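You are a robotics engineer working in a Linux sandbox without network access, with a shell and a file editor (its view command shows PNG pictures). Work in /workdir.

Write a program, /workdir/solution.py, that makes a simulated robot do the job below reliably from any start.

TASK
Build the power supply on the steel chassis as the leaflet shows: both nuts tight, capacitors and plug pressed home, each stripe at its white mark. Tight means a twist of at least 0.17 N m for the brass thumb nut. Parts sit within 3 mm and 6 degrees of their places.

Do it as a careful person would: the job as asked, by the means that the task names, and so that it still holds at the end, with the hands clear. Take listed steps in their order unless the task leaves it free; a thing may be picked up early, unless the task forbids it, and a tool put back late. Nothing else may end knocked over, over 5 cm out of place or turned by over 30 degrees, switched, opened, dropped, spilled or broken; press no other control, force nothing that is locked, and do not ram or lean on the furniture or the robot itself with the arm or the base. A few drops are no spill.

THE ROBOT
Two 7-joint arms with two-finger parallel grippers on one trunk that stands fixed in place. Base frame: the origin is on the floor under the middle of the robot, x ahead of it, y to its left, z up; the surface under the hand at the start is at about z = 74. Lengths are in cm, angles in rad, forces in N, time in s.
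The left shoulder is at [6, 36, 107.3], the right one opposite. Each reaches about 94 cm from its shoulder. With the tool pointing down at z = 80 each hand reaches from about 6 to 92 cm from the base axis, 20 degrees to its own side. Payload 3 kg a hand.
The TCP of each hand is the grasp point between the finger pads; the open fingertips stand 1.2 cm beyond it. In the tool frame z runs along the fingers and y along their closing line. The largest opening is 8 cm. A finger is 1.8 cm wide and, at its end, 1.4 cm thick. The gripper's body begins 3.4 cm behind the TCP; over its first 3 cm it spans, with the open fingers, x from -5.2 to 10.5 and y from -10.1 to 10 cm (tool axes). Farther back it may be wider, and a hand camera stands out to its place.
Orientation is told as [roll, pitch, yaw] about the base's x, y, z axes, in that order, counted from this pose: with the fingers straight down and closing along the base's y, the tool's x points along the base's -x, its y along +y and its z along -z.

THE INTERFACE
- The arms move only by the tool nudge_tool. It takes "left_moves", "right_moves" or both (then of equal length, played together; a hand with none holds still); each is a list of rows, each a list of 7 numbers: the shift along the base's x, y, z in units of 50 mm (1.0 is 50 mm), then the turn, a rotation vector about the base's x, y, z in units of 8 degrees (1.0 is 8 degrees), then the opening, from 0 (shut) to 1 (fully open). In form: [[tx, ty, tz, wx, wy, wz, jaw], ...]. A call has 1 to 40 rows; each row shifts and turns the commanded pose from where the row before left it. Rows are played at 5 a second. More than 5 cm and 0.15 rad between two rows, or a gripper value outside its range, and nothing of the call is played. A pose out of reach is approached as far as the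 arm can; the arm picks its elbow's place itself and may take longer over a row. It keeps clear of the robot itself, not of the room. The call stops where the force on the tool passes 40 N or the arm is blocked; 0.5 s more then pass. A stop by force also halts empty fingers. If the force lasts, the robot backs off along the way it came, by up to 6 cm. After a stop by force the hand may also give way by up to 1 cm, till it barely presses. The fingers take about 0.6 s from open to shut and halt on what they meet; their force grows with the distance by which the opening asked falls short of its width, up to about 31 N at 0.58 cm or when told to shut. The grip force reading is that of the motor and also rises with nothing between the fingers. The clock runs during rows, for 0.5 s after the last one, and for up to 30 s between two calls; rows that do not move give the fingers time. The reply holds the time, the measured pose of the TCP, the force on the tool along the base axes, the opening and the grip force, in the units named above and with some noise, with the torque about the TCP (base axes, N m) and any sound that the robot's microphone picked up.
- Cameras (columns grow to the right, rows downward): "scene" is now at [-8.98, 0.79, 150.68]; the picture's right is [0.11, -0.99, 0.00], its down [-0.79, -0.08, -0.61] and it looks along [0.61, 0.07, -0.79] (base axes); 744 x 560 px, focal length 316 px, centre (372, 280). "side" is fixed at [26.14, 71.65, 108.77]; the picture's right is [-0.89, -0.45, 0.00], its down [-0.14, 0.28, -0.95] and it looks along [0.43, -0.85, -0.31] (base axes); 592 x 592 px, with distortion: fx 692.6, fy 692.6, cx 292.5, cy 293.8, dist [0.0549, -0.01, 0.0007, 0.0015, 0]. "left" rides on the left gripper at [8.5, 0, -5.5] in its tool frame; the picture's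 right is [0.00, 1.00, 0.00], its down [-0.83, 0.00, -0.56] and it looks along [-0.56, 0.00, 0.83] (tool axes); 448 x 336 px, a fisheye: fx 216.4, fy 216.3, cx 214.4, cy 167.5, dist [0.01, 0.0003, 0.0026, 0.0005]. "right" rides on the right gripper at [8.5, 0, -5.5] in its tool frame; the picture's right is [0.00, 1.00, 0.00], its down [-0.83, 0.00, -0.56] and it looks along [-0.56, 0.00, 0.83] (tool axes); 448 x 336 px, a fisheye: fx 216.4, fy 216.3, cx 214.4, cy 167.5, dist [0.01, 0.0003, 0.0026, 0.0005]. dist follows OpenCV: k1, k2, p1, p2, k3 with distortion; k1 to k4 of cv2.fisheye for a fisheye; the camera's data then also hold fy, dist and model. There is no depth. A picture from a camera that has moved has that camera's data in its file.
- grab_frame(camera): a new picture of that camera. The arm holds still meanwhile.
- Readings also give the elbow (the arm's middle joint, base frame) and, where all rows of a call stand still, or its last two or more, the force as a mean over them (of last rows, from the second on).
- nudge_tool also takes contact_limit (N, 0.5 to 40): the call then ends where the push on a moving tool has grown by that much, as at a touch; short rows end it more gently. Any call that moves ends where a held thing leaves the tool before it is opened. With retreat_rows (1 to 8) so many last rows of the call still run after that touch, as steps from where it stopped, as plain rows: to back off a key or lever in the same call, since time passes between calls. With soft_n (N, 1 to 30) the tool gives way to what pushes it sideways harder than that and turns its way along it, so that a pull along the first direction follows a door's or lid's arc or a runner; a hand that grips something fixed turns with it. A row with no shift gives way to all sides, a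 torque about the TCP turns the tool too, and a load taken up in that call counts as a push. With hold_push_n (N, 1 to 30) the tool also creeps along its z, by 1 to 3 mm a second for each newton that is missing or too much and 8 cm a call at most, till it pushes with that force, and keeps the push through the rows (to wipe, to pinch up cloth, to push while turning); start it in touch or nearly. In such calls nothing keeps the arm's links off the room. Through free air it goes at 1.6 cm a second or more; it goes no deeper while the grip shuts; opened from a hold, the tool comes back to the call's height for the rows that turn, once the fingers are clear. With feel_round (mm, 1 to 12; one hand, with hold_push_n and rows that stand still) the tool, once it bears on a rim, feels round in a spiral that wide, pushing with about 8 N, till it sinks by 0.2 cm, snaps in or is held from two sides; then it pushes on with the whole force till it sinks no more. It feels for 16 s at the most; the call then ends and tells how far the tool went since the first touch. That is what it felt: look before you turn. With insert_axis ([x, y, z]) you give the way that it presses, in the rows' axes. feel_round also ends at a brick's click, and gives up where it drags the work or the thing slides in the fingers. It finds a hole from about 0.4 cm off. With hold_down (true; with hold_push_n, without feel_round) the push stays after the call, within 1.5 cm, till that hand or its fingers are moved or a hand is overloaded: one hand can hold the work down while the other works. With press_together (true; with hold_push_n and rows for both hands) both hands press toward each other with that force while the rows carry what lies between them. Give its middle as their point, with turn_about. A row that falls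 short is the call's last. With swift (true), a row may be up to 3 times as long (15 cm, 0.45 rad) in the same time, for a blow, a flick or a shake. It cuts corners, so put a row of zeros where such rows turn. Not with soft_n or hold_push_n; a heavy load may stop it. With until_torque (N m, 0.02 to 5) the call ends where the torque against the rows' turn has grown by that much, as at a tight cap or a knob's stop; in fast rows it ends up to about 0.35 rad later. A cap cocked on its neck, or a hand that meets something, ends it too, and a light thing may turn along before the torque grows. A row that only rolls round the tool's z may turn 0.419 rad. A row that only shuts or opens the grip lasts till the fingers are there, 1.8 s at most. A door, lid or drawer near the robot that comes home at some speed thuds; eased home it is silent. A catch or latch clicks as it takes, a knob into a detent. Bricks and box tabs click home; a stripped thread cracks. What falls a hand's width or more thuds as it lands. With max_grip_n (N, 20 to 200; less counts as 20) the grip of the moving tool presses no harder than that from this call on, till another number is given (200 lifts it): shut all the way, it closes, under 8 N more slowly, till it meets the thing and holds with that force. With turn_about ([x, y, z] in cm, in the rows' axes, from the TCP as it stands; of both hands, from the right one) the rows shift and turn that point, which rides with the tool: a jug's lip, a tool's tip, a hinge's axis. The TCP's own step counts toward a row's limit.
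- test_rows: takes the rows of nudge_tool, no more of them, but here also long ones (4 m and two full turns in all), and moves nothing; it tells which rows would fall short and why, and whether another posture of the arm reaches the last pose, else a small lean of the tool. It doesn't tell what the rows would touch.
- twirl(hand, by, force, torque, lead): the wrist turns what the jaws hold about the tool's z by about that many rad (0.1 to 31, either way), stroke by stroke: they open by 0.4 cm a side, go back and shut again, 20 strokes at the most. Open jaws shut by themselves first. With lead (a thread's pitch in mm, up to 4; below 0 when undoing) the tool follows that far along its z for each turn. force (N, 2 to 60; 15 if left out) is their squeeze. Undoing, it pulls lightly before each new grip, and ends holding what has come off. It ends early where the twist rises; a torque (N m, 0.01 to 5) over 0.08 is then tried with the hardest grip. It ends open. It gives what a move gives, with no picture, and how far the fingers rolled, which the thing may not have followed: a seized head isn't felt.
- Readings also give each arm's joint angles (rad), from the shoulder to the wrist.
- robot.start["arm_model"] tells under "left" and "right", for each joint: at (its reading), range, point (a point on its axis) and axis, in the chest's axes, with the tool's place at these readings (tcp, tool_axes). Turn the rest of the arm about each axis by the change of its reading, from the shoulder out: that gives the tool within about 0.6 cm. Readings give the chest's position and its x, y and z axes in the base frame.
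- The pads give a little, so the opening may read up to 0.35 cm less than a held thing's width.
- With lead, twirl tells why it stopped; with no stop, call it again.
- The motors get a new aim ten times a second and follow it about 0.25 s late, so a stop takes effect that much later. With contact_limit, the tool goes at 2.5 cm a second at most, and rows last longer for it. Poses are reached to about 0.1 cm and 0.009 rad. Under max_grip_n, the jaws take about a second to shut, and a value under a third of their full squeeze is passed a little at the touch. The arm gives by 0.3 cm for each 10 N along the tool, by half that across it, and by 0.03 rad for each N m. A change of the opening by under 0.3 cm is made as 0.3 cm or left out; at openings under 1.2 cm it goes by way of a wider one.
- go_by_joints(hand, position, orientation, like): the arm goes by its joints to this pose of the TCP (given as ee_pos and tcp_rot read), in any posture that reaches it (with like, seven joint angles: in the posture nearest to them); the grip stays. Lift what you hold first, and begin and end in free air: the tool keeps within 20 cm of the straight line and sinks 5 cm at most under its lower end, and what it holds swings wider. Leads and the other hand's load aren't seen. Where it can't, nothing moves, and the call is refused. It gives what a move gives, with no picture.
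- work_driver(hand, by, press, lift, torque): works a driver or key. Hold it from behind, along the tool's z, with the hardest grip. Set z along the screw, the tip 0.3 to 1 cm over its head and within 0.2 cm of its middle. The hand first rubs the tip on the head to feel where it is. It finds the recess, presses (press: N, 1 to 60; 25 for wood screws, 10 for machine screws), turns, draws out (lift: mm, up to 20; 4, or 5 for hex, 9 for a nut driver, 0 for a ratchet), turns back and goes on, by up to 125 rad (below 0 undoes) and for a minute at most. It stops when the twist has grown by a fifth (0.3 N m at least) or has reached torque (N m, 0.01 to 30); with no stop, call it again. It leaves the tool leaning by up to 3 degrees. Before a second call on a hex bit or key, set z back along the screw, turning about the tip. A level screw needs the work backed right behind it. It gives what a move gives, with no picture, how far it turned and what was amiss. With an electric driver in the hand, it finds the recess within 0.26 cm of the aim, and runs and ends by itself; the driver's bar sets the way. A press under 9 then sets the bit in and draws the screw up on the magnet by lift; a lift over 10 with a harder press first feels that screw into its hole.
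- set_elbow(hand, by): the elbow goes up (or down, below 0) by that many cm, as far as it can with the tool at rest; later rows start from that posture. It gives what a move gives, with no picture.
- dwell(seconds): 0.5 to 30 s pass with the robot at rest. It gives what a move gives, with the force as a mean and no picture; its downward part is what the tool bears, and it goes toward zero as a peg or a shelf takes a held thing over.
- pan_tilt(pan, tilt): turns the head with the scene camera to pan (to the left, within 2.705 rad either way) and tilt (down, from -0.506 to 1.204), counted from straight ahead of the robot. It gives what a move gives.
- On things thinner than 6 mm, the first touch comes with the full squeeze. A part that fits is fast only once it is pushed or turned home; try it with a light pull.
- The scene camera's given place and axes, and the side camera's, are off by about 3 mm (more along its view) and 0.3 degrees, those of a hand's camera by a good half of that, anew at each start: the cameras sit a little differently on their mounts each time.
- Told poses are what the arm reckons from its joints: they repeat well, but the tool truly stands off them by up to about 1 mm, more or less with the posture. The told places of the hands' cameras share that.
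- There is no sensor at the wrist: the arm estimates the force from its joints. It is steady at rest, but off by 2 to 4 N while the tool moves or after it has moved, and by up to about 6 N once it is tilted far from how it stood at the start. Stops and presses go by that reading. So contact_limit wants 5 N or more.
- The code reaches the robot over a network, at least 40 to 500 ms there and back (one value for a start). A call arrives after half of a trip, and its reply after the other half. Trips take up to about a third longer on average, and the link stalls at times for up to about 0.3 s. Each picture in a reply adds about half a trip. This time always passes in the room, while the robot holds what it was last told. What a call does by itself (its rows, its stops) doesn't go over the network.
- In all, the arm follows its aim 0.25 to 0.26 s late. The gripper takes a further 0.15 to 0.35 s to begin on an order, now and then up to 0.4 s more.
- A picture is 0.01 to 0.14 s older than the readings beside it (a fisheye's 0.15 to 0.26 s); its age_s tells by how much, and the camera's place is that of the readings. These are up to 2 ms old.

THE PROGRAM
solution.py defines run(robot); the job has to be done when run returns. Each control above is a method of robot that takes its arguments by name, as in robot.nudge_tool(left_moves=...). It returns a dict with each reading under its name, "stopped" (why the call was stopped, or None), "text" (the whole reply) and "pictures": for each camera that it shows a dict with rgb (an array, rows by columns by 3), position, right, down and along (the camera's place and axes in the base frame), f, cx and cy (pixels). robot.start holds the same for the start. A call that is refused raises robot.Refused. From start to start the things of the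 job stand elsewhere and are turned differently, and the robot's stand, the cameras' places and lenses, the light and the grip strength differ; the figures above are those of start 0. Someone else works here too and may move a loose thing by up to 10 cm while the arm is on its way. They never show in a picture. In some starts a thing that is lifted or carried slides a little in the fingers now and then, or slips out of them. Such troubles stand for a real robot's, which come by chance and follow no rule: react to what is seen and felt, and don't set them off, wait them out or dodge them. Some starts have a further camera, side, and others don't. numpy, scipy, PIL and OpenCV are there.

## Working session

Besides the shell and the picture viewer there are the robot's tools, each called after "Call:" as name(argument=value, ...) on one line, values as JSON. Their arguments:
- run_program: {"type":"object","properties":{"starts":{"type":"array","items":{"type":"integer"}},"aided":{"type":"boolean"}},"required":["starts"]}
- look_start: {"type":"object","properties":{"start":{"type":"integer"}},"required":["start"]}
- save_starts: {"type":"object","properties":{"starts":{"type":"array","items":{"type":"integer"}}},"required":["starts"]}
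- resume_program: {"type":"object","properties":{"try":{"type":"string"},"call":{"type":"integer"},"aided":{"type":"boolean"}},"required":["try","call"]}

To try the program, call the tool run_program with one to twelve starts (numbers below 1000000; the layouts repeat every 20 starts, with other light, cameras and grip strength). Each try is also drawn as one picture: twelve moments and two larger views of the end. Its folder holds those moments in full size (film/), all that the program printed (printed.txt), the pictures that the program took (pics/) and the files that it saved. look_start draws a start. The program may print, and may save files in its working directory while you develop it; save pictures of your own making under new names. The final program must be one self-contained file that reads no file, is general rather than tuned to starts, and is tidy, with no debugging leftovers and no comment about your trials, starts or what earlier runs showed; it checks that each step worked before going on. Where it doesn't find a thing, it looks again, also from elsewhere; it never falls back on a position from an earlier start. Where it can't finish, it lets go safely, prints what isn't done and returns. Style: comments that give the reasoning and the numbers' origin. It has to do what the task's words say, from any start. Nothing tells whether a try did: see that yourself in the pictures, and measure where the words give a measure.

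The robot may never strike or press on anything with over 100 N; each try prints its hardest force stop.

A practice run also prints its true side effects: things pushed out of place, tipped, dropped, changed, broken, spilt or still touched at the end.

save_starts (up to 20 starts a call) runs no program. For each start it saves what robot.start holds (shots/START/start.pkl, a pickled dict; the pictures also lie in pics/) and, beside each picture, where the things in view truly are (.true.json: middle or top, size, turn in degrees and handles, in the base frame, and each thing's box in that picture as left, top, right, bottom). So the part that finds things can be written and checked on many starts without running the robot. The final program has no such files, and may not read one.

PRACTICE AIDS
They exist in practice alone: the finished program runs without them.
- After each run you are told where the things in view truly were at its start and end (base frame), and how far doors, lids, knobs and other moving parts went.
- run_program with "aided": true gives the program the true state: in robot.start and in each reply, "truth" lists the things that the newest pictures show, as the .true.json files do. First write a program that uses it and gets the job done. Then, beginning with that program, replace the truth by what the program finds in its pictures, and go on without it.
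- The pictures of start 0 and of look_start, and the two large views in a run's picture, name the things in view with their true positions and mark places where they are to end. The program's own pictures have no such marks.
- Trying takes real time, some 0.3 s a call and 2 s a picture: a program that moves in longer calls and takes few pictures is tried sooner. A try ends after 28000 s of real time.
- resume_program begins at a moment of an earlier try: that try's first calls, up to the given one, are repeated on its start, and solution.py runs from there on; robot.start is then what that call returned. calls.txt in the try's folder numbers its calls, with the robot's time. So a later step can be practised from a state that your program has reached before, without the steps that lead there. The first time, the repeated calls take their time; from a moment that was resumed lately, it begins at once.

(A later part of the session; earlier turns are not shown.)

```bash
cd /workdir && cat src/80_job.py | head -420
```

```text
# ---------------------------------------------------------------------------- the job

# A point in the tool's axes that the camera sees from 13 cm, only 15 degrees off the vertical,
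# so that a doubt about its height hardly matters, and clear of anything that the fingers hold.
SIGHT = 5.1, 0, 7.1
TIGHT = 0.17    # N m, as the task asks


class Job:
    def __init__(self, robot):
        self.robot, self.bench = robot, Bench()
        self.hands = self.left, self.right = Hand(robot, "left"), Hand(robot, "right")
        self.setbacks, self.block_oriented = 0, False

    # ---- getting about

    def cross(self, hand, target, margin=1.2):
        """Up, across, and down to the target or as near above it as is clear of everything by the
        margin. Tells whether the hand got over the target."""
        room = Room(self.bench, but=hand.part, margin=margin)
        load = apply(hand.held, hand.part.kind.points) if hand.part else None

        def clear_heights(way):
            return room.lack(way, *sorted((hand.jaw, hand.opening)), load)

        def go(way):
            if hand.play(hand.chain.line(hand.pose, way[0], 1.5 if hand.part else 3.5) + way + way[-1:]):
                raise Mishap("the hand met something on its way")

        for _ in range(3):
            start = hand.pose
            way = [at_height(start, 0), *hand.chain.line(at_height(start, 0), at_height(target, 0), 1, 0.1)]
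            heights = clear_heights(way)
            if hand.part:
                # A load goes low and slowly, lest it bounce or roll far if it slips out. It climbs
                # at 45 degrees, and is up a row early because the arm cuts corners.
                heights[[0, -1]] = np.maximum(heights[[0, -1]], (start[2, 3], target[2, 3]))
                rows = np.arange(len(way))
                way = [at_height(way[row], (heights - np.maximum(abs(rows - row) - 1, 0)).max()) for row in rows]
            else:
                up, over = (at_height(end, max(end[2, 3], heights.max())) for end in (start, target))
                way = [up, *hand.chain.line(up, over, 3.5)]
            go(way)
            over = at_height(target, way[-1][2, 3])
            if not hand.raise_elbow() and (hand.is_at(over) or hand.is_at(start)):
                break
        arrived, height = hand.is_at(over), max(*clear_heights(at_height(hand.pose, 0)), target[2, 3])
        if height < hand.pose[2, 3] - 1:
            go([at_height(hand.pose, height)])
        return arrived

    def park(self, hand, unwind=False):
        if not hand.parked:
            spot = placed(DOWN, [31, 60 if hand is self.left else -60, 25])
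            if not self.cross(hand, spot) or unwind or abs(hand.chain.joints[2]) > 0.7:
                trace("UNWIND", hand, hand.chain.joints)
                hand.unwind(spot)
            hand.parked = True

    def travel(self, hand, target, **options):
        """Only one hand is over the mat at a time."""
        self.park(self.right if hand is self.left else self.left)
        hand.parked = False
        return self.cross(hand, target, **options)

    def come_down_to(self, hand, target):
        if not self.travel(hand, target):
            raise OutOfReach()
        hand.approach(target)

    # ---- looking

    def look_at(self, hand, point, yaw):
        tool = attitude(yaw)
        tool = placed(tool, point - apply(tool, SIGHT))
        if not self.travel(hand, tool) and apart(hand.pose, tool) > 10:
            raise OutOfReach()
        return hand.look()

    def overlook(self, x, y, z=20):
        """A picture from high up, by the hand of that side."""
        hand = self.left if y > 2 else self.right
        hand.jaw = FULL_OPENING
        self.travel(hand, placed(DOWN, [x, y, z]))
        return hand.look()

    def survey(self):
        """Map the bench and find every part. From 20 cm up a picture shows 25 cm each way well."""
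        views = [self.overlook(x, y) for x, y in ((55, -28), (55, -7), (37, -7), (37, -28),
                                                  (37, 32), (37, 12), (55, 32), (55, 12))]
        foot = self.bench.map_surroundings(views)
        self.left.chain.wall = self.right.chain.wall = self.bench.table_edge() + TABLE_DEPTH
        if foot[0, 3] > 68:
            views += [self.overlook(foot[0, 3] - 5, y) for y in (20, 3)]
        self.bench.search(views, [self.bench.chassis])
        self.find_lost([self.bench.chassis])
        for hand in self.hands:
            table = hand.table
            self.calibrate(hand)
            for view in views:
                if view.side == hand.side:
                    view.camera = raised(view.tool, table - hand.table) @ hand.mount
        self.bench.search(views, self.bench.lost())
        self.bench.map_peg_board()
        return True

    def find_lost(self, things):
        """Look again, first where the things were last seen, then all over; each time from new places."""
        def missing():
            return [thing for thing in things if thing.pose is None]

        places = [np.clip(thing.last_seen[:2, 3], [34, -36], [66, 40])
                  for thing in missing() if thing.last_seen is not None]
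        ring = self.setbacks + np.arange(3) * FULL_TURN / 3
        rounds = [np.c_[x + 3 + 6 * np.cos(ring), y + 6 * np.sin(ring)] for x, y in places]
        rounds += [[(x, y + 3 * np.cos(ring[0])) for x in (35, 50, 65)] for y in (-32, -16, 0, 18, 36)]
        views = []
        for places in rounds:
            if missing():
                views += [self.overlook(x, y, 16) for x, y in places]
                self.bench.search(views, missing(), fallen=True, least=CONVINCING if places is rounds[-1] else SURE)
        if missing():
            raise Setback(f"the {missing()[0].kind.name} was not found")

    def calibrate(self, hand):
        """Find how the camera sits on the hand, and the table's height, by views of the board."""
        chassis, shots = self.bench.chassis, []
        hand.jaw = FULL_OPENING
        for yaw, lean in (110, 0), (45, 15), (45, -25), (-10, 0), (-100, 0):
            yaw = hand.chain.middle_yaw(chassis.pose) + yaw * DEG * (1 if hand is self.left else -1)
            pose = placed(attitude(yaw, lean * DEG), apply(chassis.pose, [0, 0, 10]))
            if strain(hand, Room(self.bench), [pose]) < np.inf:
                self.travel(hand, pose)
                view = hand.look()
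                shots.append((view, self.bench.measure_base(chassis, view, spread=[0.3, 0.3, 1, 0.02, 0.02, 0.02])))

        def misses(steps):
            mount, place = stepped(hand.mount, steps[:6]), stepped(chassis.pose, steps[6:])
            # The told mount is good to about 3 mm and 0.2 degrees, and the board is level.
            rows = [steps[:3] / 0.3, steps[3:6] / 0.003, steps[9:11] / 0.001]
            for view, found in shots:
                doubt = inv(found.information + 1e-3 * np.eye(6)) + np.diag([0.02] * 3 + [0.001] * 3) ** 2
                miss = difference(view.tool @ mount @ inv(view.camera) @ found.pose, place)
                rows.append(np.linalg.cholesky(inv(doubt)).T @ miss)
            return np.concatenate(rows)

        solution = least_squares(misses, np.zeros(12), loss="soft_l1", f_scale=2)
        pose = stepped(chassis.pose, solution.x[6:] * [1, 1, 1, 0, 0, 1])
        hand.mount = stepped(hand.mount, solution.x[:6])
        hand.table += pose[2, 3]
        trace("cal", hand, solution.x[:6], pose[2, 3], solution.cost, len(shots))
        hand.read(hand.reply)
        self.bench.note(chassis, at_height(pose, 0))

    def locate(self, hand, seat, yaw):
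        """Measure the seat's base in the posture in which the hand is to work on it."""
        point = seat.pose[:3, 3] if seat.base is self.bench.block else (0, 0, BOARD_TOP)
        view = self.look_at(hand, apply(seat.base.pose, point), yaw)
        if hand.part:
            self.check_hold(hand, view)
        self.bench.measure_base(seat.base, view)

    def orient_block(self):
        """From afar the block looks much the same both ways round."""
        block = self.bench.block
        hand = self.left if block.pose[1, 3] > 2 else self.right
        hand.jaw = FULL_OPENING
        views = [self.look_at(hand, apply(block.pose, [0, y, BLOCK_TOP]), 0) for y in (-4, 4)]
        views = [self.bench.staged(view, block, block.pose) for view in views]
        fits = [[fit_print(BLOCK, [fit_outline(BLOCK, pose, view), pose], view) for view in views]
                for pose in ways_round(at_height(block.pose, 0), np.pi)]
        trace("block", *[np.array([f.share, f.gain]) for both in fits for f in both])
        block.pose = max(fits, key=lambda both: sum(found.gain for found in both))[0].pose
        self.block_oriented = True

    # ---- picking up

    def pick(self, part, move):
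        """Grip the part as planned, after a look from above and one from close by."""
        def unmoved(pose):
            if can_roll(kind, pose):    # the stripe may be underneath, and does not matter yet
                pose = nearest_alike(pose, planned, 0)
            change = difference(pose, planned)
            if norm(change[:2]) > 0.8 or norm(change[3:]) > 0.2:
                raise Setback(f"the {kind.name} has moved")
            return pose

        hand, grip, planned, kind = move.hand, move.grip, part.pose, part.kind
        hold = inv(planned) @ move.pick
        hand.jaw = min(grip.span() + 2 * move.gap, FULL_OPENING)
        views = [self.look_at(hand, apply(planned, kind.middle), yaw_of(move.pick))]
        pose = unmoved(self.bench.measure(part, views, [planned]))
        self.come_down_to(hand, raised(pose @ hold, 3))
        views.append(hand.look())
        pose = unmoved(self.bench.measure(part, views, [part.pose], rise=0.02))
        hand.approach(raised(pose @ hold, 0.5))
        hand.settle(pose @ hold, 0.07)
        # For a thin part on a bare top the fingertips have to go right down to that top.
        deeper = 0.4 if grip.bite(inv(hold)) < 0.3 else 0
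        if hand.lower((pose @ hold)[2, 3] - deeper) > 0.3 + deeper:
            raise Mishap(f"the fingers do not get down by the {kind.name}")
        hand.set_jaws(grip.span() + 0.1)     # pads that meet a part at full speed can tip it
        hand.set_jaws(0)
        trace("shut", hand, difference(hand.pose, pose @ hold))
        if not grip.width - 0.5 < hand.opening < grip.span() + 0.2:
            self.bench.note(part, None)
            raise Setback(f"the fingers missed the {kind.name}")
        hand.part, hand.held = part, grip.squeezed(hand.pose, pose)
        hand.as_gripped = self.bench.staged(hand.look(), part, pose), hand.held
        trace("grip", part, part.pose)
        hand.move(raised(hand.pose, 1.5), stride=0.4)
        if hand.opening < grip.width - 0.5:
            raise Mishap(f"the {kind.name} has tipped in the fingers")

    def check_hold(self, hand, view):
        """Follow the part if it slides in the fingers. Tells whether it has since the last look."""
        (first_view, held), view = hand.as_gripped, self.bench.staged(view, hand.part, hand.part.pose)
        if (view.covered | first_view.covered).sum() > 0.4 * view.outline(hand.part.kind.solids, hand.part.pose).sum():
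            return False
        slide, found, unmoved = track_slide(hand.part.kind.solids, held, first_view, view)
        if found > unmoved + 0.08:
            held = slide @ held
        change = difference(held, hand.held)
        trace("SLID" if found > unmoved + 0.08 else "hold", hand.part, hand.pose @ held, found, unmoved, *[change][:int(change.any())])
        # In another light half of the edges are still found; a third, if a shiny part was tipped.
        if found < (0.35 if abs(tilt(first_view.tool @ held) - tilt(hand.part.pose)) < 1 else 0.25):
            raise Setback(f"the {hand.part.kind.name} has turned in the fingers")
        hand.held = held
        hand.read(hand.reply)
        return norm(change[:3]) > 0.1

    # ---- putting down

    def aim(self, hand, grip, goal, entry):
        """Bring the part to just above where it meets its seat. Gives the tool's pose at the seat."""
        room = Room(self.bench, but=hand.part, margin=-0.25)
        for attempt in range(3):
            seated = goal @ inv(hand.held)
            lack = room.lack(seated, grip.width, grip.width)[0] - allowed_drop(hand.part.kind)
            if lack > 0:
                trace("lack", lack)
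                raise Setback(f"there is no room to set the {hand.part.kind.name} down as it is held")
            if attempt:
                hand.approach(raised(seated, entry + 0.5))
            else:
                self.come_down_to(hand, raised(seated, entry + 0.7))
            if not self.check_hold(hand, hand.look()):
                break
        hand.approach(raised(seated, entry + 0.25))
        hand.settle(seated)
        return seated

    def feel_in(self, hand, seated, width, push):
        """Feel for the way in. A part that sinks far from the aim has only slipped off the stud."""
        hand.feel(width, push)
        trace("felt", hand, inv(hand.pose[:3, :3]) @ difference(hand.pose, seated)[:3])
        return apart(hand.pose, seated) < 0.45

    def lay(self, hand, seated, entry):
        hand.lower(seated[2, 3] - 0.4)
        return True

    def stand(self, hand, seated, entry):
        if hand.lower(seated[2, 3] - 0.1) > 0.4:
            self.feel_in(hand, seated, 3, 6)
        return hand.pose[2, 3] < seated[2, 3] + 0.4

    def thread(self, hand, seated, entry):
        tip = seated[2, 3] + entry
        if hand.lower(tip - 0.45) > 0.2 and not self.feel_in(hand, seated, 3, 6):
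            return False
        if hand.pose[2, 3] > tip - 0.25:
            return False
        hand.lower(seated[2, 3] + 0.05, stride=0.22)
        return True

    def screw(self, hand, seated, entry):
        """Start the nut by a turn and a half."""
        tip = seated[2, 3] + entry
        if hand.lower(tip - 0.5) > 0.35 and not self.feel_in(hand, seated, 3, 8):
            return False
        trace("nut on", hand, hand.pose[2, 3] - tip)
        hand.part = None
        hand.twirl(3 * np.pi)
        return True

    def press(self, hand, seated, entry):
        """Start the pins in their holes; the pads would slide down the part from about 25 N on.
        A part that has reached the board is not lifted again, for the chassis might come along."""
        if hand.lower(seated[2, 3] + 0.2) > entry + 0.3:
            return False
        trace("pins on", hand, hand.pose[2, 3] - seated[2, 3])
        self.feel_in(hand, seated, 2, 18)
        return True

    def let_go(self, hand):
        hand.part = None
        if hand.jaw == 0:
            hand.set_jaws(hand.opening + 2 * RELEASE_GAP + 0.2)     # the pads spring back by 0.2
        hand.move(raised(hand.pose, 3), stride=0.5)

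    def inspect(self, hand, part, seat, guesses, yaw):
        """Measure how the part has come to lie, from close by and from above."""
        views = [hand.look(), self.look_at(hand, apply(part.pose, part.kind.middle), yaw)]
        if seat.base is self.bench.chassis:
            self.locate(hand, seat, yaw)
        self.bench.measure(part, views, guesses, rise=0.1, tip=0.03 * (seat.way == "press"))

    def carry(self, part, move, seat):
        hand, goal = move.hand, move.goal
        trace("move", part, move, seat)
        if seat.base:
            on_base = inv(seat.base.pose) @ goal
            hand.jaw = FULL_OPENING
            self.locate(hand, seat, yaw_of(move.place))
        self.pick(part, move)
        part.bound_for = goal
        for attempt in range(3):
            if seat.base:
                if attempt:
                    self.locate(hand, seat, yaw_of(move.place))
                goal = seat.base.pose @ on_base
            seated = self.aim(hand, move.grip, goal, seat.entry)
            if getattr(self, seat.way)(hand, seated, seat.entry):
                break
            trace("AGAIN", hand)
            hand.move(at_height(hand.pose, seated[2, 3] + seat.entry + 1), stride=0.4)
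        else:
            raise Setback(f"the {part.kind.name} does not go in")
        trace("down", hand, inv(hand.pose[:3, :3]) @ difference(hand.pose, seated)[:3])
        guesses = [shift(*difference(hand.pose, seated)[:2], 0) @ goal, part.pose]
        self.let_go(hand)
        self.inspect(hand, part, seat, guesses, yaw_of(seated))

    # ---- making fast

    def reach_for(self, part, seat, height, opening):
        """Bring a hand to just above this height over the seat. Gives the hand, and its pose there."""
        def there(tool):
            return placed(tool, apply(seat.base.pose @ seat.pose, [0, 0, height]))

        room, poses = Room(self.bench, but=part), ways_round(there(DOWN), 0)
        moves = [Move(max(lack, -1), None, None, 0, pose, pose, None)
                 for pose, lack in zip(poses, room.lack(poses, opening, opening)) if lack < 0.2]
        move = best_move(self.hands, room, moves, part, seat)
        if not move:
            raise Setback(f"there is no room to work on the {part.kind.name}")
        part.failures.append(move)      # should this have to be done again, then another way
        move.hand.jaw = opening
        self.locate(move.hand, seat, yaw_of(move.pick))
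        self.come_down_to(move.hand, raised(there(move.pick), 1))
        return move.hand, there(move.pick)

    def tighten(self, nut, seat):
        """A new grip, right on the stud's axis, keeps the turning from dragging the chassis."""
        height = nut.pose[2, 3] - seat.pose[2, 3] + nut.kind.grips[0].point[2] + 0.1
        hand, pose = self.reach_for(nut, seat, height, 3.6)
        hand.settle(pose)
        hand.lower(pose[2, 3])
        for _ in range(4):
            if hand.twirl(31):
                break
        trace("twirl", hand, hand.pose[2, 3] - pose[2, 3])
        twist = hand.wring()
        self.let_go(hand)
        self.inspect(hand, nut, seat, [seat.base.pose @ seat.pose, nut.pose], yaw_of(pose))
        if twist < TIGHT + 0.03 or nut.pose[2, 3] > seat.pose[2, 3] + 0.25:
            raise Setback("the nut is not tight yet")

    def press_home(self, part, seat):
        """Press with the shut fingertips, harder than the stiffest fit of 25 N needs."""
        hand, home = self.reach_for(part, seat, part.kind.points[:, 2].max() + 1.2, 0)
        hand.lower(home[2, 3] - 0.3)
        trace("top", hand, hand.pose[2, 3] - home[2, 3])
        if hand.pose[2, 3] < home[2, 3] + seat.entry + 0.1:
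            hand.move(raised(home, -1.1), stride=0.045, contact_limit=30)   # slowly, lest it slam home
        trace("top", hand, hand.pose[2, 3] - home[2, 3])
        proud = hand.pose[2, 3] - home[2, 3]
        hand.move(raised(home, 3), stride=0.5)
        part.misfit, part.pressed = proud > 0.5 and part.pressed, True
        self.inspect(hand, part, seat, [seat.base.pose @ seat.pose, part.pose], yaw_of(home))
        # Pins that have not snapped in hold it up by over 0.3 cm; touch and sight have to agree.
        if max(abs(proud), part.pose[2, 3] - seat.pose[2, 3]) > 0.2:
            raise Setback(f"the {part.kind.name} is not home yet")

    # ---- the steps

    def advance(self, part, seat):
        """One move that brings the part nearer to its seat. Tells whether there was room for one."""
        if seat.way == "press" and tilt(part.pose) > 0.3 and not self.block_oriented:
            self.orient_block()
        part.pose = self.bench.grounded(part)
        plan = Planner(self.bench, self.hands, part, seat).next_move(part.pose)
        if plan:
            part.failures.append(plan[0])
            self.carry(part, *plan)
            part.failures.pop()
            part.stopovers.append(part.pose)
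            part.misfit = part.pressed = False
        return bool(plan)

    def dislodge(self, part, seat):
        """Push a part that no grip gets at, if there is room for that. It then has to be found anew."""
        move = Planner(self.bench, self.hands, part, seat).shove(part.pose)
        if move:
            trace("SHOVE", part, part.pose, move.pick[:3, 3], move.place[:3, 3])
            part.failures.append(move)
            move.hand.jaw = 0
            self.come_down_to(move.hand, move.pick)
            move.hand.move(move.place, stride=0.25, contact_limit=10)
            move.hand.move(raised(move.hand.pose, 3), stride=0.5)
        self.bench.note(part, None)

    def stand_up(self, part, seat):
        """Makes a move toward having the part upright; tells when no more can be done about that."""
        return tilt(part.pose) < 0.3 or not self.advance(part, seat)

    def install(self, kind, seat):
```

```bash
cd /workdir && sed -n 420,520p src/80_job.py; cat src/00_head.py src/10_geometry.py src/20_shapes.py src/25_kinds.py
```

```text
    def install(self, kind, seat):
        """Does the next thing toward having a part of this kind on the seat; tells when it is."""
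        goal = seat.base.pose @ seat.pose
        part = min((thing for thing in self.bench.loose() if thing.kind is kind),
                   key=lambda thing: (tilt(thing.pose) > 0.3, apart(thing.pose, goal)))
        miss = inv(goal) @ part.pose
        askew = max(abs(wrap(heading(miss), kind.period)) if kind.period else 0, tilt(miss))
        if norm(miss[:3, 3]) < 1.5: trace("seated?", miss[:3, 3], askew / DEG)
        # What is yet to be made fast stands higher, and its thread or its pins will still align it.
        make_fast = {"screw": self.tighten, "press": self.press_home}.get(seat.way)
        allowed = (0.6, 0.3 + seat.entry, 20 * DEG) if make_fast else (0.3, 0.3, 5 * DEG)
        if part.misfit or np.greater((norm(miss[:2, 3]), abs(miss[2, 3]), askew), allowed).any():
            if not self.advance(part, seat):
                self.dislodge(part, seat)
                raise Setback(f"there is no room to grip the {kind.name}")
            return False
        if make_fast:
            make_fast(part, seat)
        part.seat, part.pose = seat.pose, seat.base.pose @ seat.pose
        return True

    def withdraw(self):
        for hand in self.hands:
            self.park(hand)
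        return True

    # ---- setbacks

    def put_back(self, hand):
        """Set the held part down where it came from, minding that it may hang lower than is known.
        A disc, which might miss its peg, goes on the mat; aslant, so that it cannot stay on edge."""
        view, held = hand.as_gripped
        tool = view.tool @ held @ inv(hand.held)
        if hand.part.kind in DISCS:
            spot = next(Room(self.bench, but=hand.part).free_spots(self.bench.mat, 1), tool)
            tool = placed(attitude(yaw_of(tool), 0.15, 0.15), spot[:3, 3] + [0, 0, 1.5])
        hand.move(raised(hand.pose, 1.5), stride=0.4)
        self.travel(hand, tool, margin=3)
        hand.lower(tool[2, 3] - 0.3)

    def recover(self, setback):
        """Hands empty and up. What was held, or may have been moved, has to be found anew."""
        self.setbacks, self.block_oriented = self.setbacks + 1, False
        for hand in (hand for hand in self.hands if not hand.parked):
            hand.rest(1)
            doubtful = [thing for thing in self.bench.loose() if thing is hand.part
                        or isinstance(setback, Mishap) and apart(thing.pose, hand.pose) < 15]
            if hand.part and hand.opening > EMPTY:
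                with suppress(Setback):
                    self.put_back(hand)
            self.let_go(hand)
            for thing in doubtful:
                self.bench.note(thing, None)
            if isinstance(setback, OutOfReach):
                with suppress(Setback, self.robot.Refused):
                    self.park(hand, unwind=True)

    def persist(self, step, needed=()):
        """Repeat a step till it tells that it is done. The needed things are first found, if lost."""
        allowed = self.setbacks + 7
        for _ in range(20):
            try:
                self.find_lost(needed)
                if step():
                    return True
            # A fit to a picture that shows nothing like the thing can also break down.
            except (Setback, self.robot.Refused, ValueError, IndexError, cv2.error) as setback:
                print(f"Setback: {setback}.")
                self.recover(setback)
                if self.setbacks > allowed:
                    break
        return False

    def build(self):
        todo, things = steps(self.bench.chassis), self.bench.things
        going = self.persist(self.survey)
        while todo and going:
            kind, seat = todo[0]
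            if seat.way == "press":
                # Righting a part takes room, of which there is most before the board is filled.
                for part in sorted(self.bench.loose(), key=lambda thing: thing.pose[0, 3]):
                    self.persist(partial(self.stand_up, part, seat), things)
            going = skip(11 - len(todo)) or self.persist(partial(self.install, kind, seat), things)
            if going:
                todo.pop(0)
        self.persist(self.withdraw)
        print("Not fitted: " + ", ".join(kind.name for kind, _ in todo) if todo else "The power supply is built.")


def run(robot):
    Job(robot).build()
"""Build the power supply on the steel chassis.

The leaflet's order: rubber disc, transformer, rubber disc and steel disc over the long stud; heat
sink and rectifier over the short one; both thumb nuts, tight; the two capacitors, each with its
stripe at the white mark; the plug.

Holes leave a millimetre or two of play, which is less than the cameras' told places are good for.
So the program uses the hand cameras only, calibrates them on the circuit board, and finds each
thing by fitting a drawing of its shape to the pictures. It keeps a map of heights, against which it
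plans every grip and every way. A part that lies on its side is first stood up, one with pins in the
wooden block. Each part is watched in the fingers, felt into its seat and measured there before the
next is fetched. If anything is amiss, the hands let go and rise, what is in doubt is looked for
anew, and the step is tried again in another way.
"""

from collections import namedtuple
from contextlib import suppress
from copy import copy
from functools import lru_cache, partial
from itertools import islice, product

import cv2
import numpy as np
from numpy.linalg import inv, norm
from scipy.optimize import least_squares
from scipy.spatial.transform import Rotation

# ---------------------------------------------------------------------------- poses
# Lengths are in cm, angles in rad, forces in N. A pose is a 4 x 4 matrix, in the base's axes
# but with z counted from the table's top.

DEG, FULL_TURN = np.pi / 180, 2 * np.pi


def shift(x, y, z):
    pose = np.eye(4)
    pose[:3, 3] = x, y, z
    return pose


def turn(x=0.0, y=0.0, z=0.0):
    """A turn about x, then y, then z."""
    pose = np.eye(4)
    pose[:3, :3] = Rotation.from_euler("xyz", [x, y, z]).as_matrix()
    return pose


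def placed(pose, point):
    """The same attitude at another point."""
    pose = pose.copy()
    pose[:3, 3] = point
    return pose


def raised(pose, height):
    return shift(0, 0, height) @ pose


def at_height(pose, z):
    return raised(pose, z - pose[2, 3])


def apply(pose, points):
    return np.asarray(points) @ pose[:3, :3].T + pose[:3, 3]


def difference(a, b):
    """The shift and the rotation vector that lead from pose b to pose a."""
    return np.r_[a[:3, 3] - b[:3, 3], Rotation.from_matrix(a[:3, :3] @ b[:3, :3].T).as_rotvec()]


def stepped(pose, step):
    """The pose after a step as difference() gives it."""
    pose = shift(*step[:3]) @ pose
    pose[:3, :3] = Rotation.from_rotvec(step[3:]).as_matrix() @ pose[:3, :3]
    return pose


def apart(a, b):
    """The distance of two poses, seen from above."""
    return norm(a[:2, 3] - b[:2, 3])


def heading(pose, axis=0):
    return np.arctan2(pose[1, axis], pose[0, axis])


def tilt(pose):
    return np.arccos(np.clip(pose[2, 2], -1, 1))


def wrap(angle, period=2 * np.pi):
    return (angle + period / 2) % period - period / 2


DOWN = turn(y=np.pi)   # the tool with its fingers down and its camera toward the robot
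FULL_OPENING = 8.0


# A solid is a box, or the upright cylinder inside it. Faces of one paint are taken to have
# about the same colour; a faceted solid is lit differently on faces that look different ways.
Solid = namedtuple("Solid", "low high round paint faceted")


def box(paint, x, y, z, faceted=True):
    """x, y and z are ranges; a single number h stands for -h to h."""
    ends = np.array([(-e, e) if np.isscalar(e) else sorted(e) for e in (x, y, z)], np.float32)
    return Solid(ends[:, 0], ends[:, 1], False, paint, faceted)


def around(middle, half):
    return middle - half, middle + half


def rod(paint, radius, z, x=0.0, y=0.0, faceted=True):
    return box(paint, around(x, radius), around(y, radius), z, faceted)._replace(round=True)


def spot(paint, radius, z, x=0.0, y=0.0, layer=1):
    """A round print, or a hole's mouth, on a face at height z; higher layers cover lower."""
    return rod(paint, radius, around(z, 0.002 * layer), x, y, faceted=False)


def bounds(solids):
    return np.min([s.low for s in solids], 0), np.max([s.high for s in solids], 0)


def corners(solid):
    """Points whose hull is the solid."""
    angles = np.arange(16) * np.pi / 8
    rim = np.c_[np.cos(angles), np.sin(angles)] if solid.round else product((-1, 1), repeat=2)
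    unit = np.array([(x, y, z) for x, y in rim for z in (-1, 1)])
    return solid.low + (unit + 1) / 2 * (solid.high - solid.low)


def cloud(solids, spacing):
    """Points all over the solids."""
    points = []
    for solid in solids:
        counts = np.ceil((solid.high - solid.low) / spacing).astype(int) + 1
        unit = np.array(list(product(*(np.linspace(-1, 1, n) for n in counts))))
        unit = unit[(abs(unit) == 1).any(1)]
        if solid.round:
            unit[:, :2] /= np.maximum(norm(unit[:, :2], axis=1, keepdims=True), 1)
        points.append(solid.low + (unit + 1) / 2 * (solid.high - solid.low))
    return np.vstack(points)

# ---------------------------------------------------------------------------- shapes
# The kit's sizes, as measured in close pictures. Each part's origin is the middle of its foot;
# that of the chassis is on the table, under the middle of its circuit board.

PLATE_TOP, BOARD_TOP, BLOCK_TOP, PEG_TOP = 1.6, 2.4, 1.4, 2.2
PLATE_MIDDLE, PLATE_HALF = (-8, 0), (11.41, 5.92)
LONG_STUD, SHORT_STUD = (-15.4, 0, 6.2), (-7.4, 0, 3.4)   # their tips, on the chassis
CAPACITOR_SEATS, PLUG_SEAT = (3.5, -0.5), -4.3            # along the chassis's y
CAPACITOR_RESTS, PLUG_REST = (0.0, 6.0), -5.8             # along the wooden block's y
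PLUG_PINS = -0.762, -0.254, 0.762                         # 5.08 mm pitch; the gap is the key


def chassis_solids():
    """The plate's edges are bevelled; this is the sharp box that looks most like it."""
    return [box("steel", *map(around, PLATE_MIDDLE, PLATE_HALF), (0.4, 1.57)),
            box("green", 3.1, 5.6, (1.57, BOARD_TOP)),
            *(rod("stud", 0.24, (1.57, z), x, faceted=False) for x, _, z in (LONG_STUD, SHORT_STUD))]


def board_print():
    """The top of the circuit board, then the flat marks on it."""
    top, flat = BOARD_TOP, around(BOARD_TOP, 0.002)
    solids = [box("face", 2.95, (-5.4, 5.45), flat),
              *(box("track", around(x, 0.115), (-3.7, 5), flat, False) for x in (-2.5, 2.5))]
    holes = [(x, PLUG_SEAT) for x in PLUG_PINS]
    for y in CAPACITOR_SEATS:
        solids += [spot("ring", 1.565, top, y=y), spot("inside", 1.505, top, y=y, layer=2),
                   box("white", 0.62, around(y - 1.85, 0.215), flat, False)]
        holes += [(0, y - 0.5), (0, y + 0.5)]
    for x, y in holes:
        solids += [spot("pad", 0.223, top, x, y, layer=3), spot("hole", 0.143, top, x, y, layer=4)]
    return solids


def block_print():
    """The top of the wooden block, then the mouths of its holes."""
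    return [box("face", 2.5, 8.2, around(BLOCK_TOP, 0.002)),
            *(spot(f"rest {y}", 0.735, BLOCK_TOP, y=y) for y in CAPACITOR_RESTS),
            *(spot("holes", 0.205, BLOCK_TOP, x, PLUG_REST) for x in PLUG_PINS)]


def block_solids():
    return [box("wood", 2.8, 8.5, (0, BLOCK_TOP)), *block_print()[1:]]


def disc_solids(radius):
    return [rod("disc", radius, (0, 0.29), faceted=False), spot("hole", 0.29, 0.29)]


def transformer_solids():
    """The winding's rounded edge is drawn in steps."""
    edge, height = 0.68, 3.0
    steps = [(2.21 + edge * np.cos(angle), edge * (1 - np.sin(angle)))
             for angle in np.radians([10, 30, 45, 60, 75, 90])]
    return [*(rod("copper", radius, (z, height - z), faceted=False) for radius, z in steps),
            rod("tape", 2.91, (1.05, 2.02), faceted=False), spot("core", 1.34, height),
            spot("eye", 0.47, height, layer=2), spot("hole", 0.23, height, layer=3)]


def sink_solids():
    return [box("base", 2.84, 2.195, (0, 0.21)), spot("hole", 0.35, 0.21),
            *(box("fin", around(side * x, 0.07), 2.2, (0, 2.06))
              for side in (-1, 1) for x in (1.68, 2.22, 2.78))]


def rectifier_solids():
    top, tabs = 0.865, (0.865, 1.87)
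    solids = [box("case", 1.42, 1.42, (0, top)), box("core", 0.945, 0.945, around(top, 0.002), False),
              spot("eye", 0.41, top, layer=2), spot("hole", 0.33, top, layer=3)]
    for side in (-1, 1):
        solids += [box("tab", (side * 0.6, side * 1.24), around(side, 0.04), tabs),
                   box("tab", around(-side, 0.04), (side * 0.6, side * 1.24), tabs)]
    return solids


def nut_solids():
    return [rod("head", 1.266, (1.48, 2.4)), rod("shank", 0.51, (0, 1.48)),
            *(spot("hole", 0.257, z) for z in (0, 2.4))]


def capacitor_solids():
    """The stripe faces -y, as the white marks lie; it is drawn as a thinner rod that peeps out."""
    return [rod("sleeve", 1.49, (0.08, 4.12)), rod("sleeve", 1.41, (0, 4.2)), spot("lid", 1.17, 4.2),
            rod("stripe", 1.35, (0.19, 4.01), y=-0.17, faceted=False),
            box("tab", 0.465, (-0.79, -1.49), around(4.2, 0.02), False),
            *(rod("pin", 0.07, (-0.6, 0), y=y, faceted=False) for y in (-0.5, 0.5))]


def plug_solids():
    """The wire entries face -y, off the board's edge."""
    solids = [box("body", 1.183, 0.671, (0, 1.79))]
    for x in PLUG_PINS:
        solids += [rod("pin", 0.07, (-0.69, 0), x, faceted=False), spot("screw", 0.165, 1.79, x),
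                   box("entry", around(x, 0.177), around(-0.671, 0.002), (0.535, 1.025), False)]
    return solids


def finger_solids(opening):
    """In the tool's axes; a finger thickens toward its root."""
    solids = []
    for side in (-1, 1):
        face = side * opening / 2
        solids += [box("pad", 0.92, (face - side * 0.05, face + side * 1.5), (-0.8, 1.22)),
                   box("neck", 1.05, (face + side * 0.2, face + side * 2.2), (-0.6, -1.8)),
                   box("root", 1.1, (face + side * 0.2, face + side * 2.8), (-1.5, -3.4))]
    return solids


def palm_solids():
    return [box("palm", 2.3, 10.15, (-3.35, -6))]


def body_solids():
    """All of the hand behind the fingers, and the last link of the wrist with its handle."""
    return [*palm_solids(), box("palm", 3.2, 10.15, (-6, -11)),
            box("socket", (-5.25, -2.3), 2, (-4.5, -9)), rod("wrist", 6, (-11, -29)),
            box("handle", (-9.3, -4), 2.4, (-12, -14.5)),
            box("camera", (2.3, 8), 4.5, (-3.5, -6)), box("camera", (8, 9.2), 4.5, (-4.5, -6)),
            box("camera", (3.2, 10.5), 4.5, (-6, -9))]


# ---------------------------------------------------------------------------- kinds of parts

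def resting(solids, pose):
    """The pose with this attitude in which the solids rest on the origin."""
    points = apply(pose, np.vstack([corners(solid) for solid in solids]))
    low, high = points.min(0), points.max(0)
    return shift(*-(low + high)[:2] / 2, -low[2]) @ pose


def on_side(solids, *turns):
    """How the solids rest after each of these turns, in degrees about x and their own z."""
    return [resting(solids, turn(x=x * DEG) @ turn(z=z * DEG)) for x, z in turns]


X, Y, Z = (1, 0, 0), (0, 1, 0), (0, 0, 1)


class Grip(namedtuple("Grip", "line width low high point makeshift askew", defaults=[False, 0.0])):
    """Where a part can be held: the pads close along line (None: any way across a round part) on
    faces that reach from low to high, best with the TCP at point. A makeshift grip is only good
    for getting the part out of a corner; jaws that come askew turn the part as they close."""

    def heading(self, pose):
        """The heading of the line, or None for an upright round part."""
        if self.line:
            x, y, _ = pose[:3, :3] @ self.line
            return np.arctan2(y, x)
        return None if abs(pose[2, 2]) > np.cos(0.12) else heading(pose, 2) + np.pi / 2

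    def span(self):
        """The opening at which the pads, 1.8 cm wide, first touch."""
        return (self.width + 1.8 * abs(np.sin(self.askew))) / np.cos(self.askew)

    def bite(self, held):
        """How far the faces reach in under the pads; held is the part's pose in the tool's axes."""
        faces = list(product(*map(np.unique, np.linspace(self.low, self.high, 7).T)))
        x, _, z = apply(held, faces).T
        return np.minimum(0.9 - abs(x), np.minimum(1.2 - z, z + 0.8)).max()

    def squeezed(self, tool, pose):
        """The part in the tool's axes once the jaws have shut: in their middle, and square to them."""
        held, middle = inv(tool) @ pose, np.mean([self.low, self.high], 0)
        line = held[:3, :3] @ self.line if self.line else Y - held[1, 2] * held[:3, 2]
        squared = stepped(held, [0, 0, 0, *Rotation.align_vectors([Y], [line * line[1]])[0].as_rotvec()])
        return shift(*apply(held, middle) * [1, 0, 1] - apply(squared, middle)) @ squared


def round_grip(width, low, high, height):
    return Grip(None, width, (0, 0, low), (0, 0, high), (0, 0, height))


def also_askew(*grips):
    return [*grips, *(grip._replace(makeshift=True, askew=angle * DEG)
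                      for grip in grips for angle in (-30, -15, 15, 30))]


class Kind:
    """What is known of a part beforehand.

    The paints named in marks have the first of its colours, by which it is found; usual_match is how well its
    drawing tends to match a picture. It looks the same after a turn by period about its z (0:
    after any). rests are the ways it is laid out, tumbles those that only a fall leads to.
    """

    def __init__(self, name, solids, colours, marks, usual_match, period,
                 grips=(), rests=(np.eye(4),), tumbles=(), upturned_grips=()):
        self.name, self.solids, self.usual_match = name, solids, usual_match
        self.colours, self.colour = colours, colours[0]
        self.period, self.grips, self.rests = period, grips, list(rests)
        self.tumbles, self.upturned_grips = on_side(solids, *tumbles), upturned_grips or grips
        paints = list(dict.fromkeys(solid.paint for solid in solids))
        self.marked_faces = [1 + 3 * paints.index(mark) + side for mark in marks for side in range(3)]
        self.marked = [solid for solid in solids if solid.paint in marks]
        self.middle = np.mean(bounds(self.marked), 0)
        self.points = np.vstack([corners(solid) for solid in solids])
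        self.pins = self.points[self.points[:, 2] < -0.1]

    def leans(self, pose):
        """Whether it lies as it would not on something level."""
        return min(abs(tilt(pose) - tilt(rest)) for rest in self.rests + self.tumbles) > 0.1


def nearest_alike(pose, other, period):
    """Of the poses that differ by whole periods about their z, the one that is turned least from the other."""
    (a, b), (c, d) = (inv(other) @ pose)[:2, :2]
    angle = np.arctan2(c - b, a + d)
    return pose @ turn(z=(wrap(angle, period) if period else 0) - angle)


def disc_kind(name, radius, colour):
    return Kind(name, disc_solids(radius), [colour], ["disc"], 0.6, 0,
                [round_grip(2 * radius, 0, 0.29, 0.75)], [np.eye(4), shift(0, 0, PEG_TOP)])


CHASSIS = Kind("chassis", chassis_solids(), ["green", "grey"], ["green"], 0.45, FULL_TURN)
BLOCK = Kind("wooden block", block_solids(), ["wood", "brass"], ["wood"], 0.65, FULL_TURN)
RUBBER_DISC, STEEL_DISC = DISCS = disc_kind("rubber disc", 2.6, "dark"), disc_kind("steel disc", 2.4, "grey")
TRANSFORMER = Kind("transformer", transformer_solids(), ["orange", "brass"], ["copper"], 0.32, 0,
                   [round_grip(5.8, 1.0, 1.6, 1.6)], tumbles=[(90, 0)])
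SINK = Kind("heat sink", sink_solids(), ["dark"], ["base", "fin"], 0.65, np.pi,
            [Grip(X, 5.7, (0, -1, 0), (0, 1, 2), (0, 0, 1.5)),
             *(Grip(Y, 4.4, (x, 0, 0), (x, 0, 2), (x, 0, 1.4)) for x in (-2.0, 2.0))],
            tumbles=[(90, 0), (90, 90), (180, 0)])
RECTIFIER = Kind("rectifier", rectifier_solids(), ["dark", "grey"], ["core"], 0.45, np.pi / 2,
                 also_askew(*(Grip(line, 2.84, (-0.7, -0.7, 0), (0.7, 0.7, 0.86), (0, 0, 1.3))
                              for line in (X, Y))),
                 tumbles=[(90, 0), (180, 0)])
NUT = Kind("thumb nut", nut_solids(), ["brass"], ["head", "shank"], 0.5, 0,
           [round_grip(2.5, 1.5, 2.4, 2.55)], tumbles=[(63, 0), (90, 0), (180, 0)],
           upturned_grips=[round_grip(1.02, 0.1, 1.3, -0.2)])
CAPACITOR = Kind("capacitor", capacitor_solids(), ["blue"], ["sleeve"], 0.4, FULL_TURN,
                 also_askew(round_grip(3.0, 1.0, 3.6, 2.7),
                            Grip(Z, 4.2, (-1.3, -1.3, 2.1), (1.3, 1.3, 2.1), (0, 0, 2.1), True)),
                 [shift(0, 0, BLOCK_TOP), *on_side(capacitor_solids(), (90, 90), (90, -90))],
                 tumbles=[(90, 0), (90, 180), (180, 0)])
PLUG = Kind("plug", plug_solids(), ["orange"], ["body"], 0.45, FULL_TURN,
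            also_askew(Grip(X, 2.37, (0, -0.65, 0), (0, 0.65, 1.75), (0, 0, 1.1)),
                       Grip(Y, 1.35, (-1.1, 0, 0), (1.1, 0, 1.75), (0, 0, 1.1)),
                       Grip(Z, 1.8, (-1.1, -0.65, 0.9), (1.1, 0.65, 0.9), (0, 0, 0.9), True)),
            [shift(0, 0, BLOCK_TOP), *on_side(plug_solids(), (90, 180))],
            tumbles=[(90, 0), (90, 90), (90, -90), (180, 0)])
```

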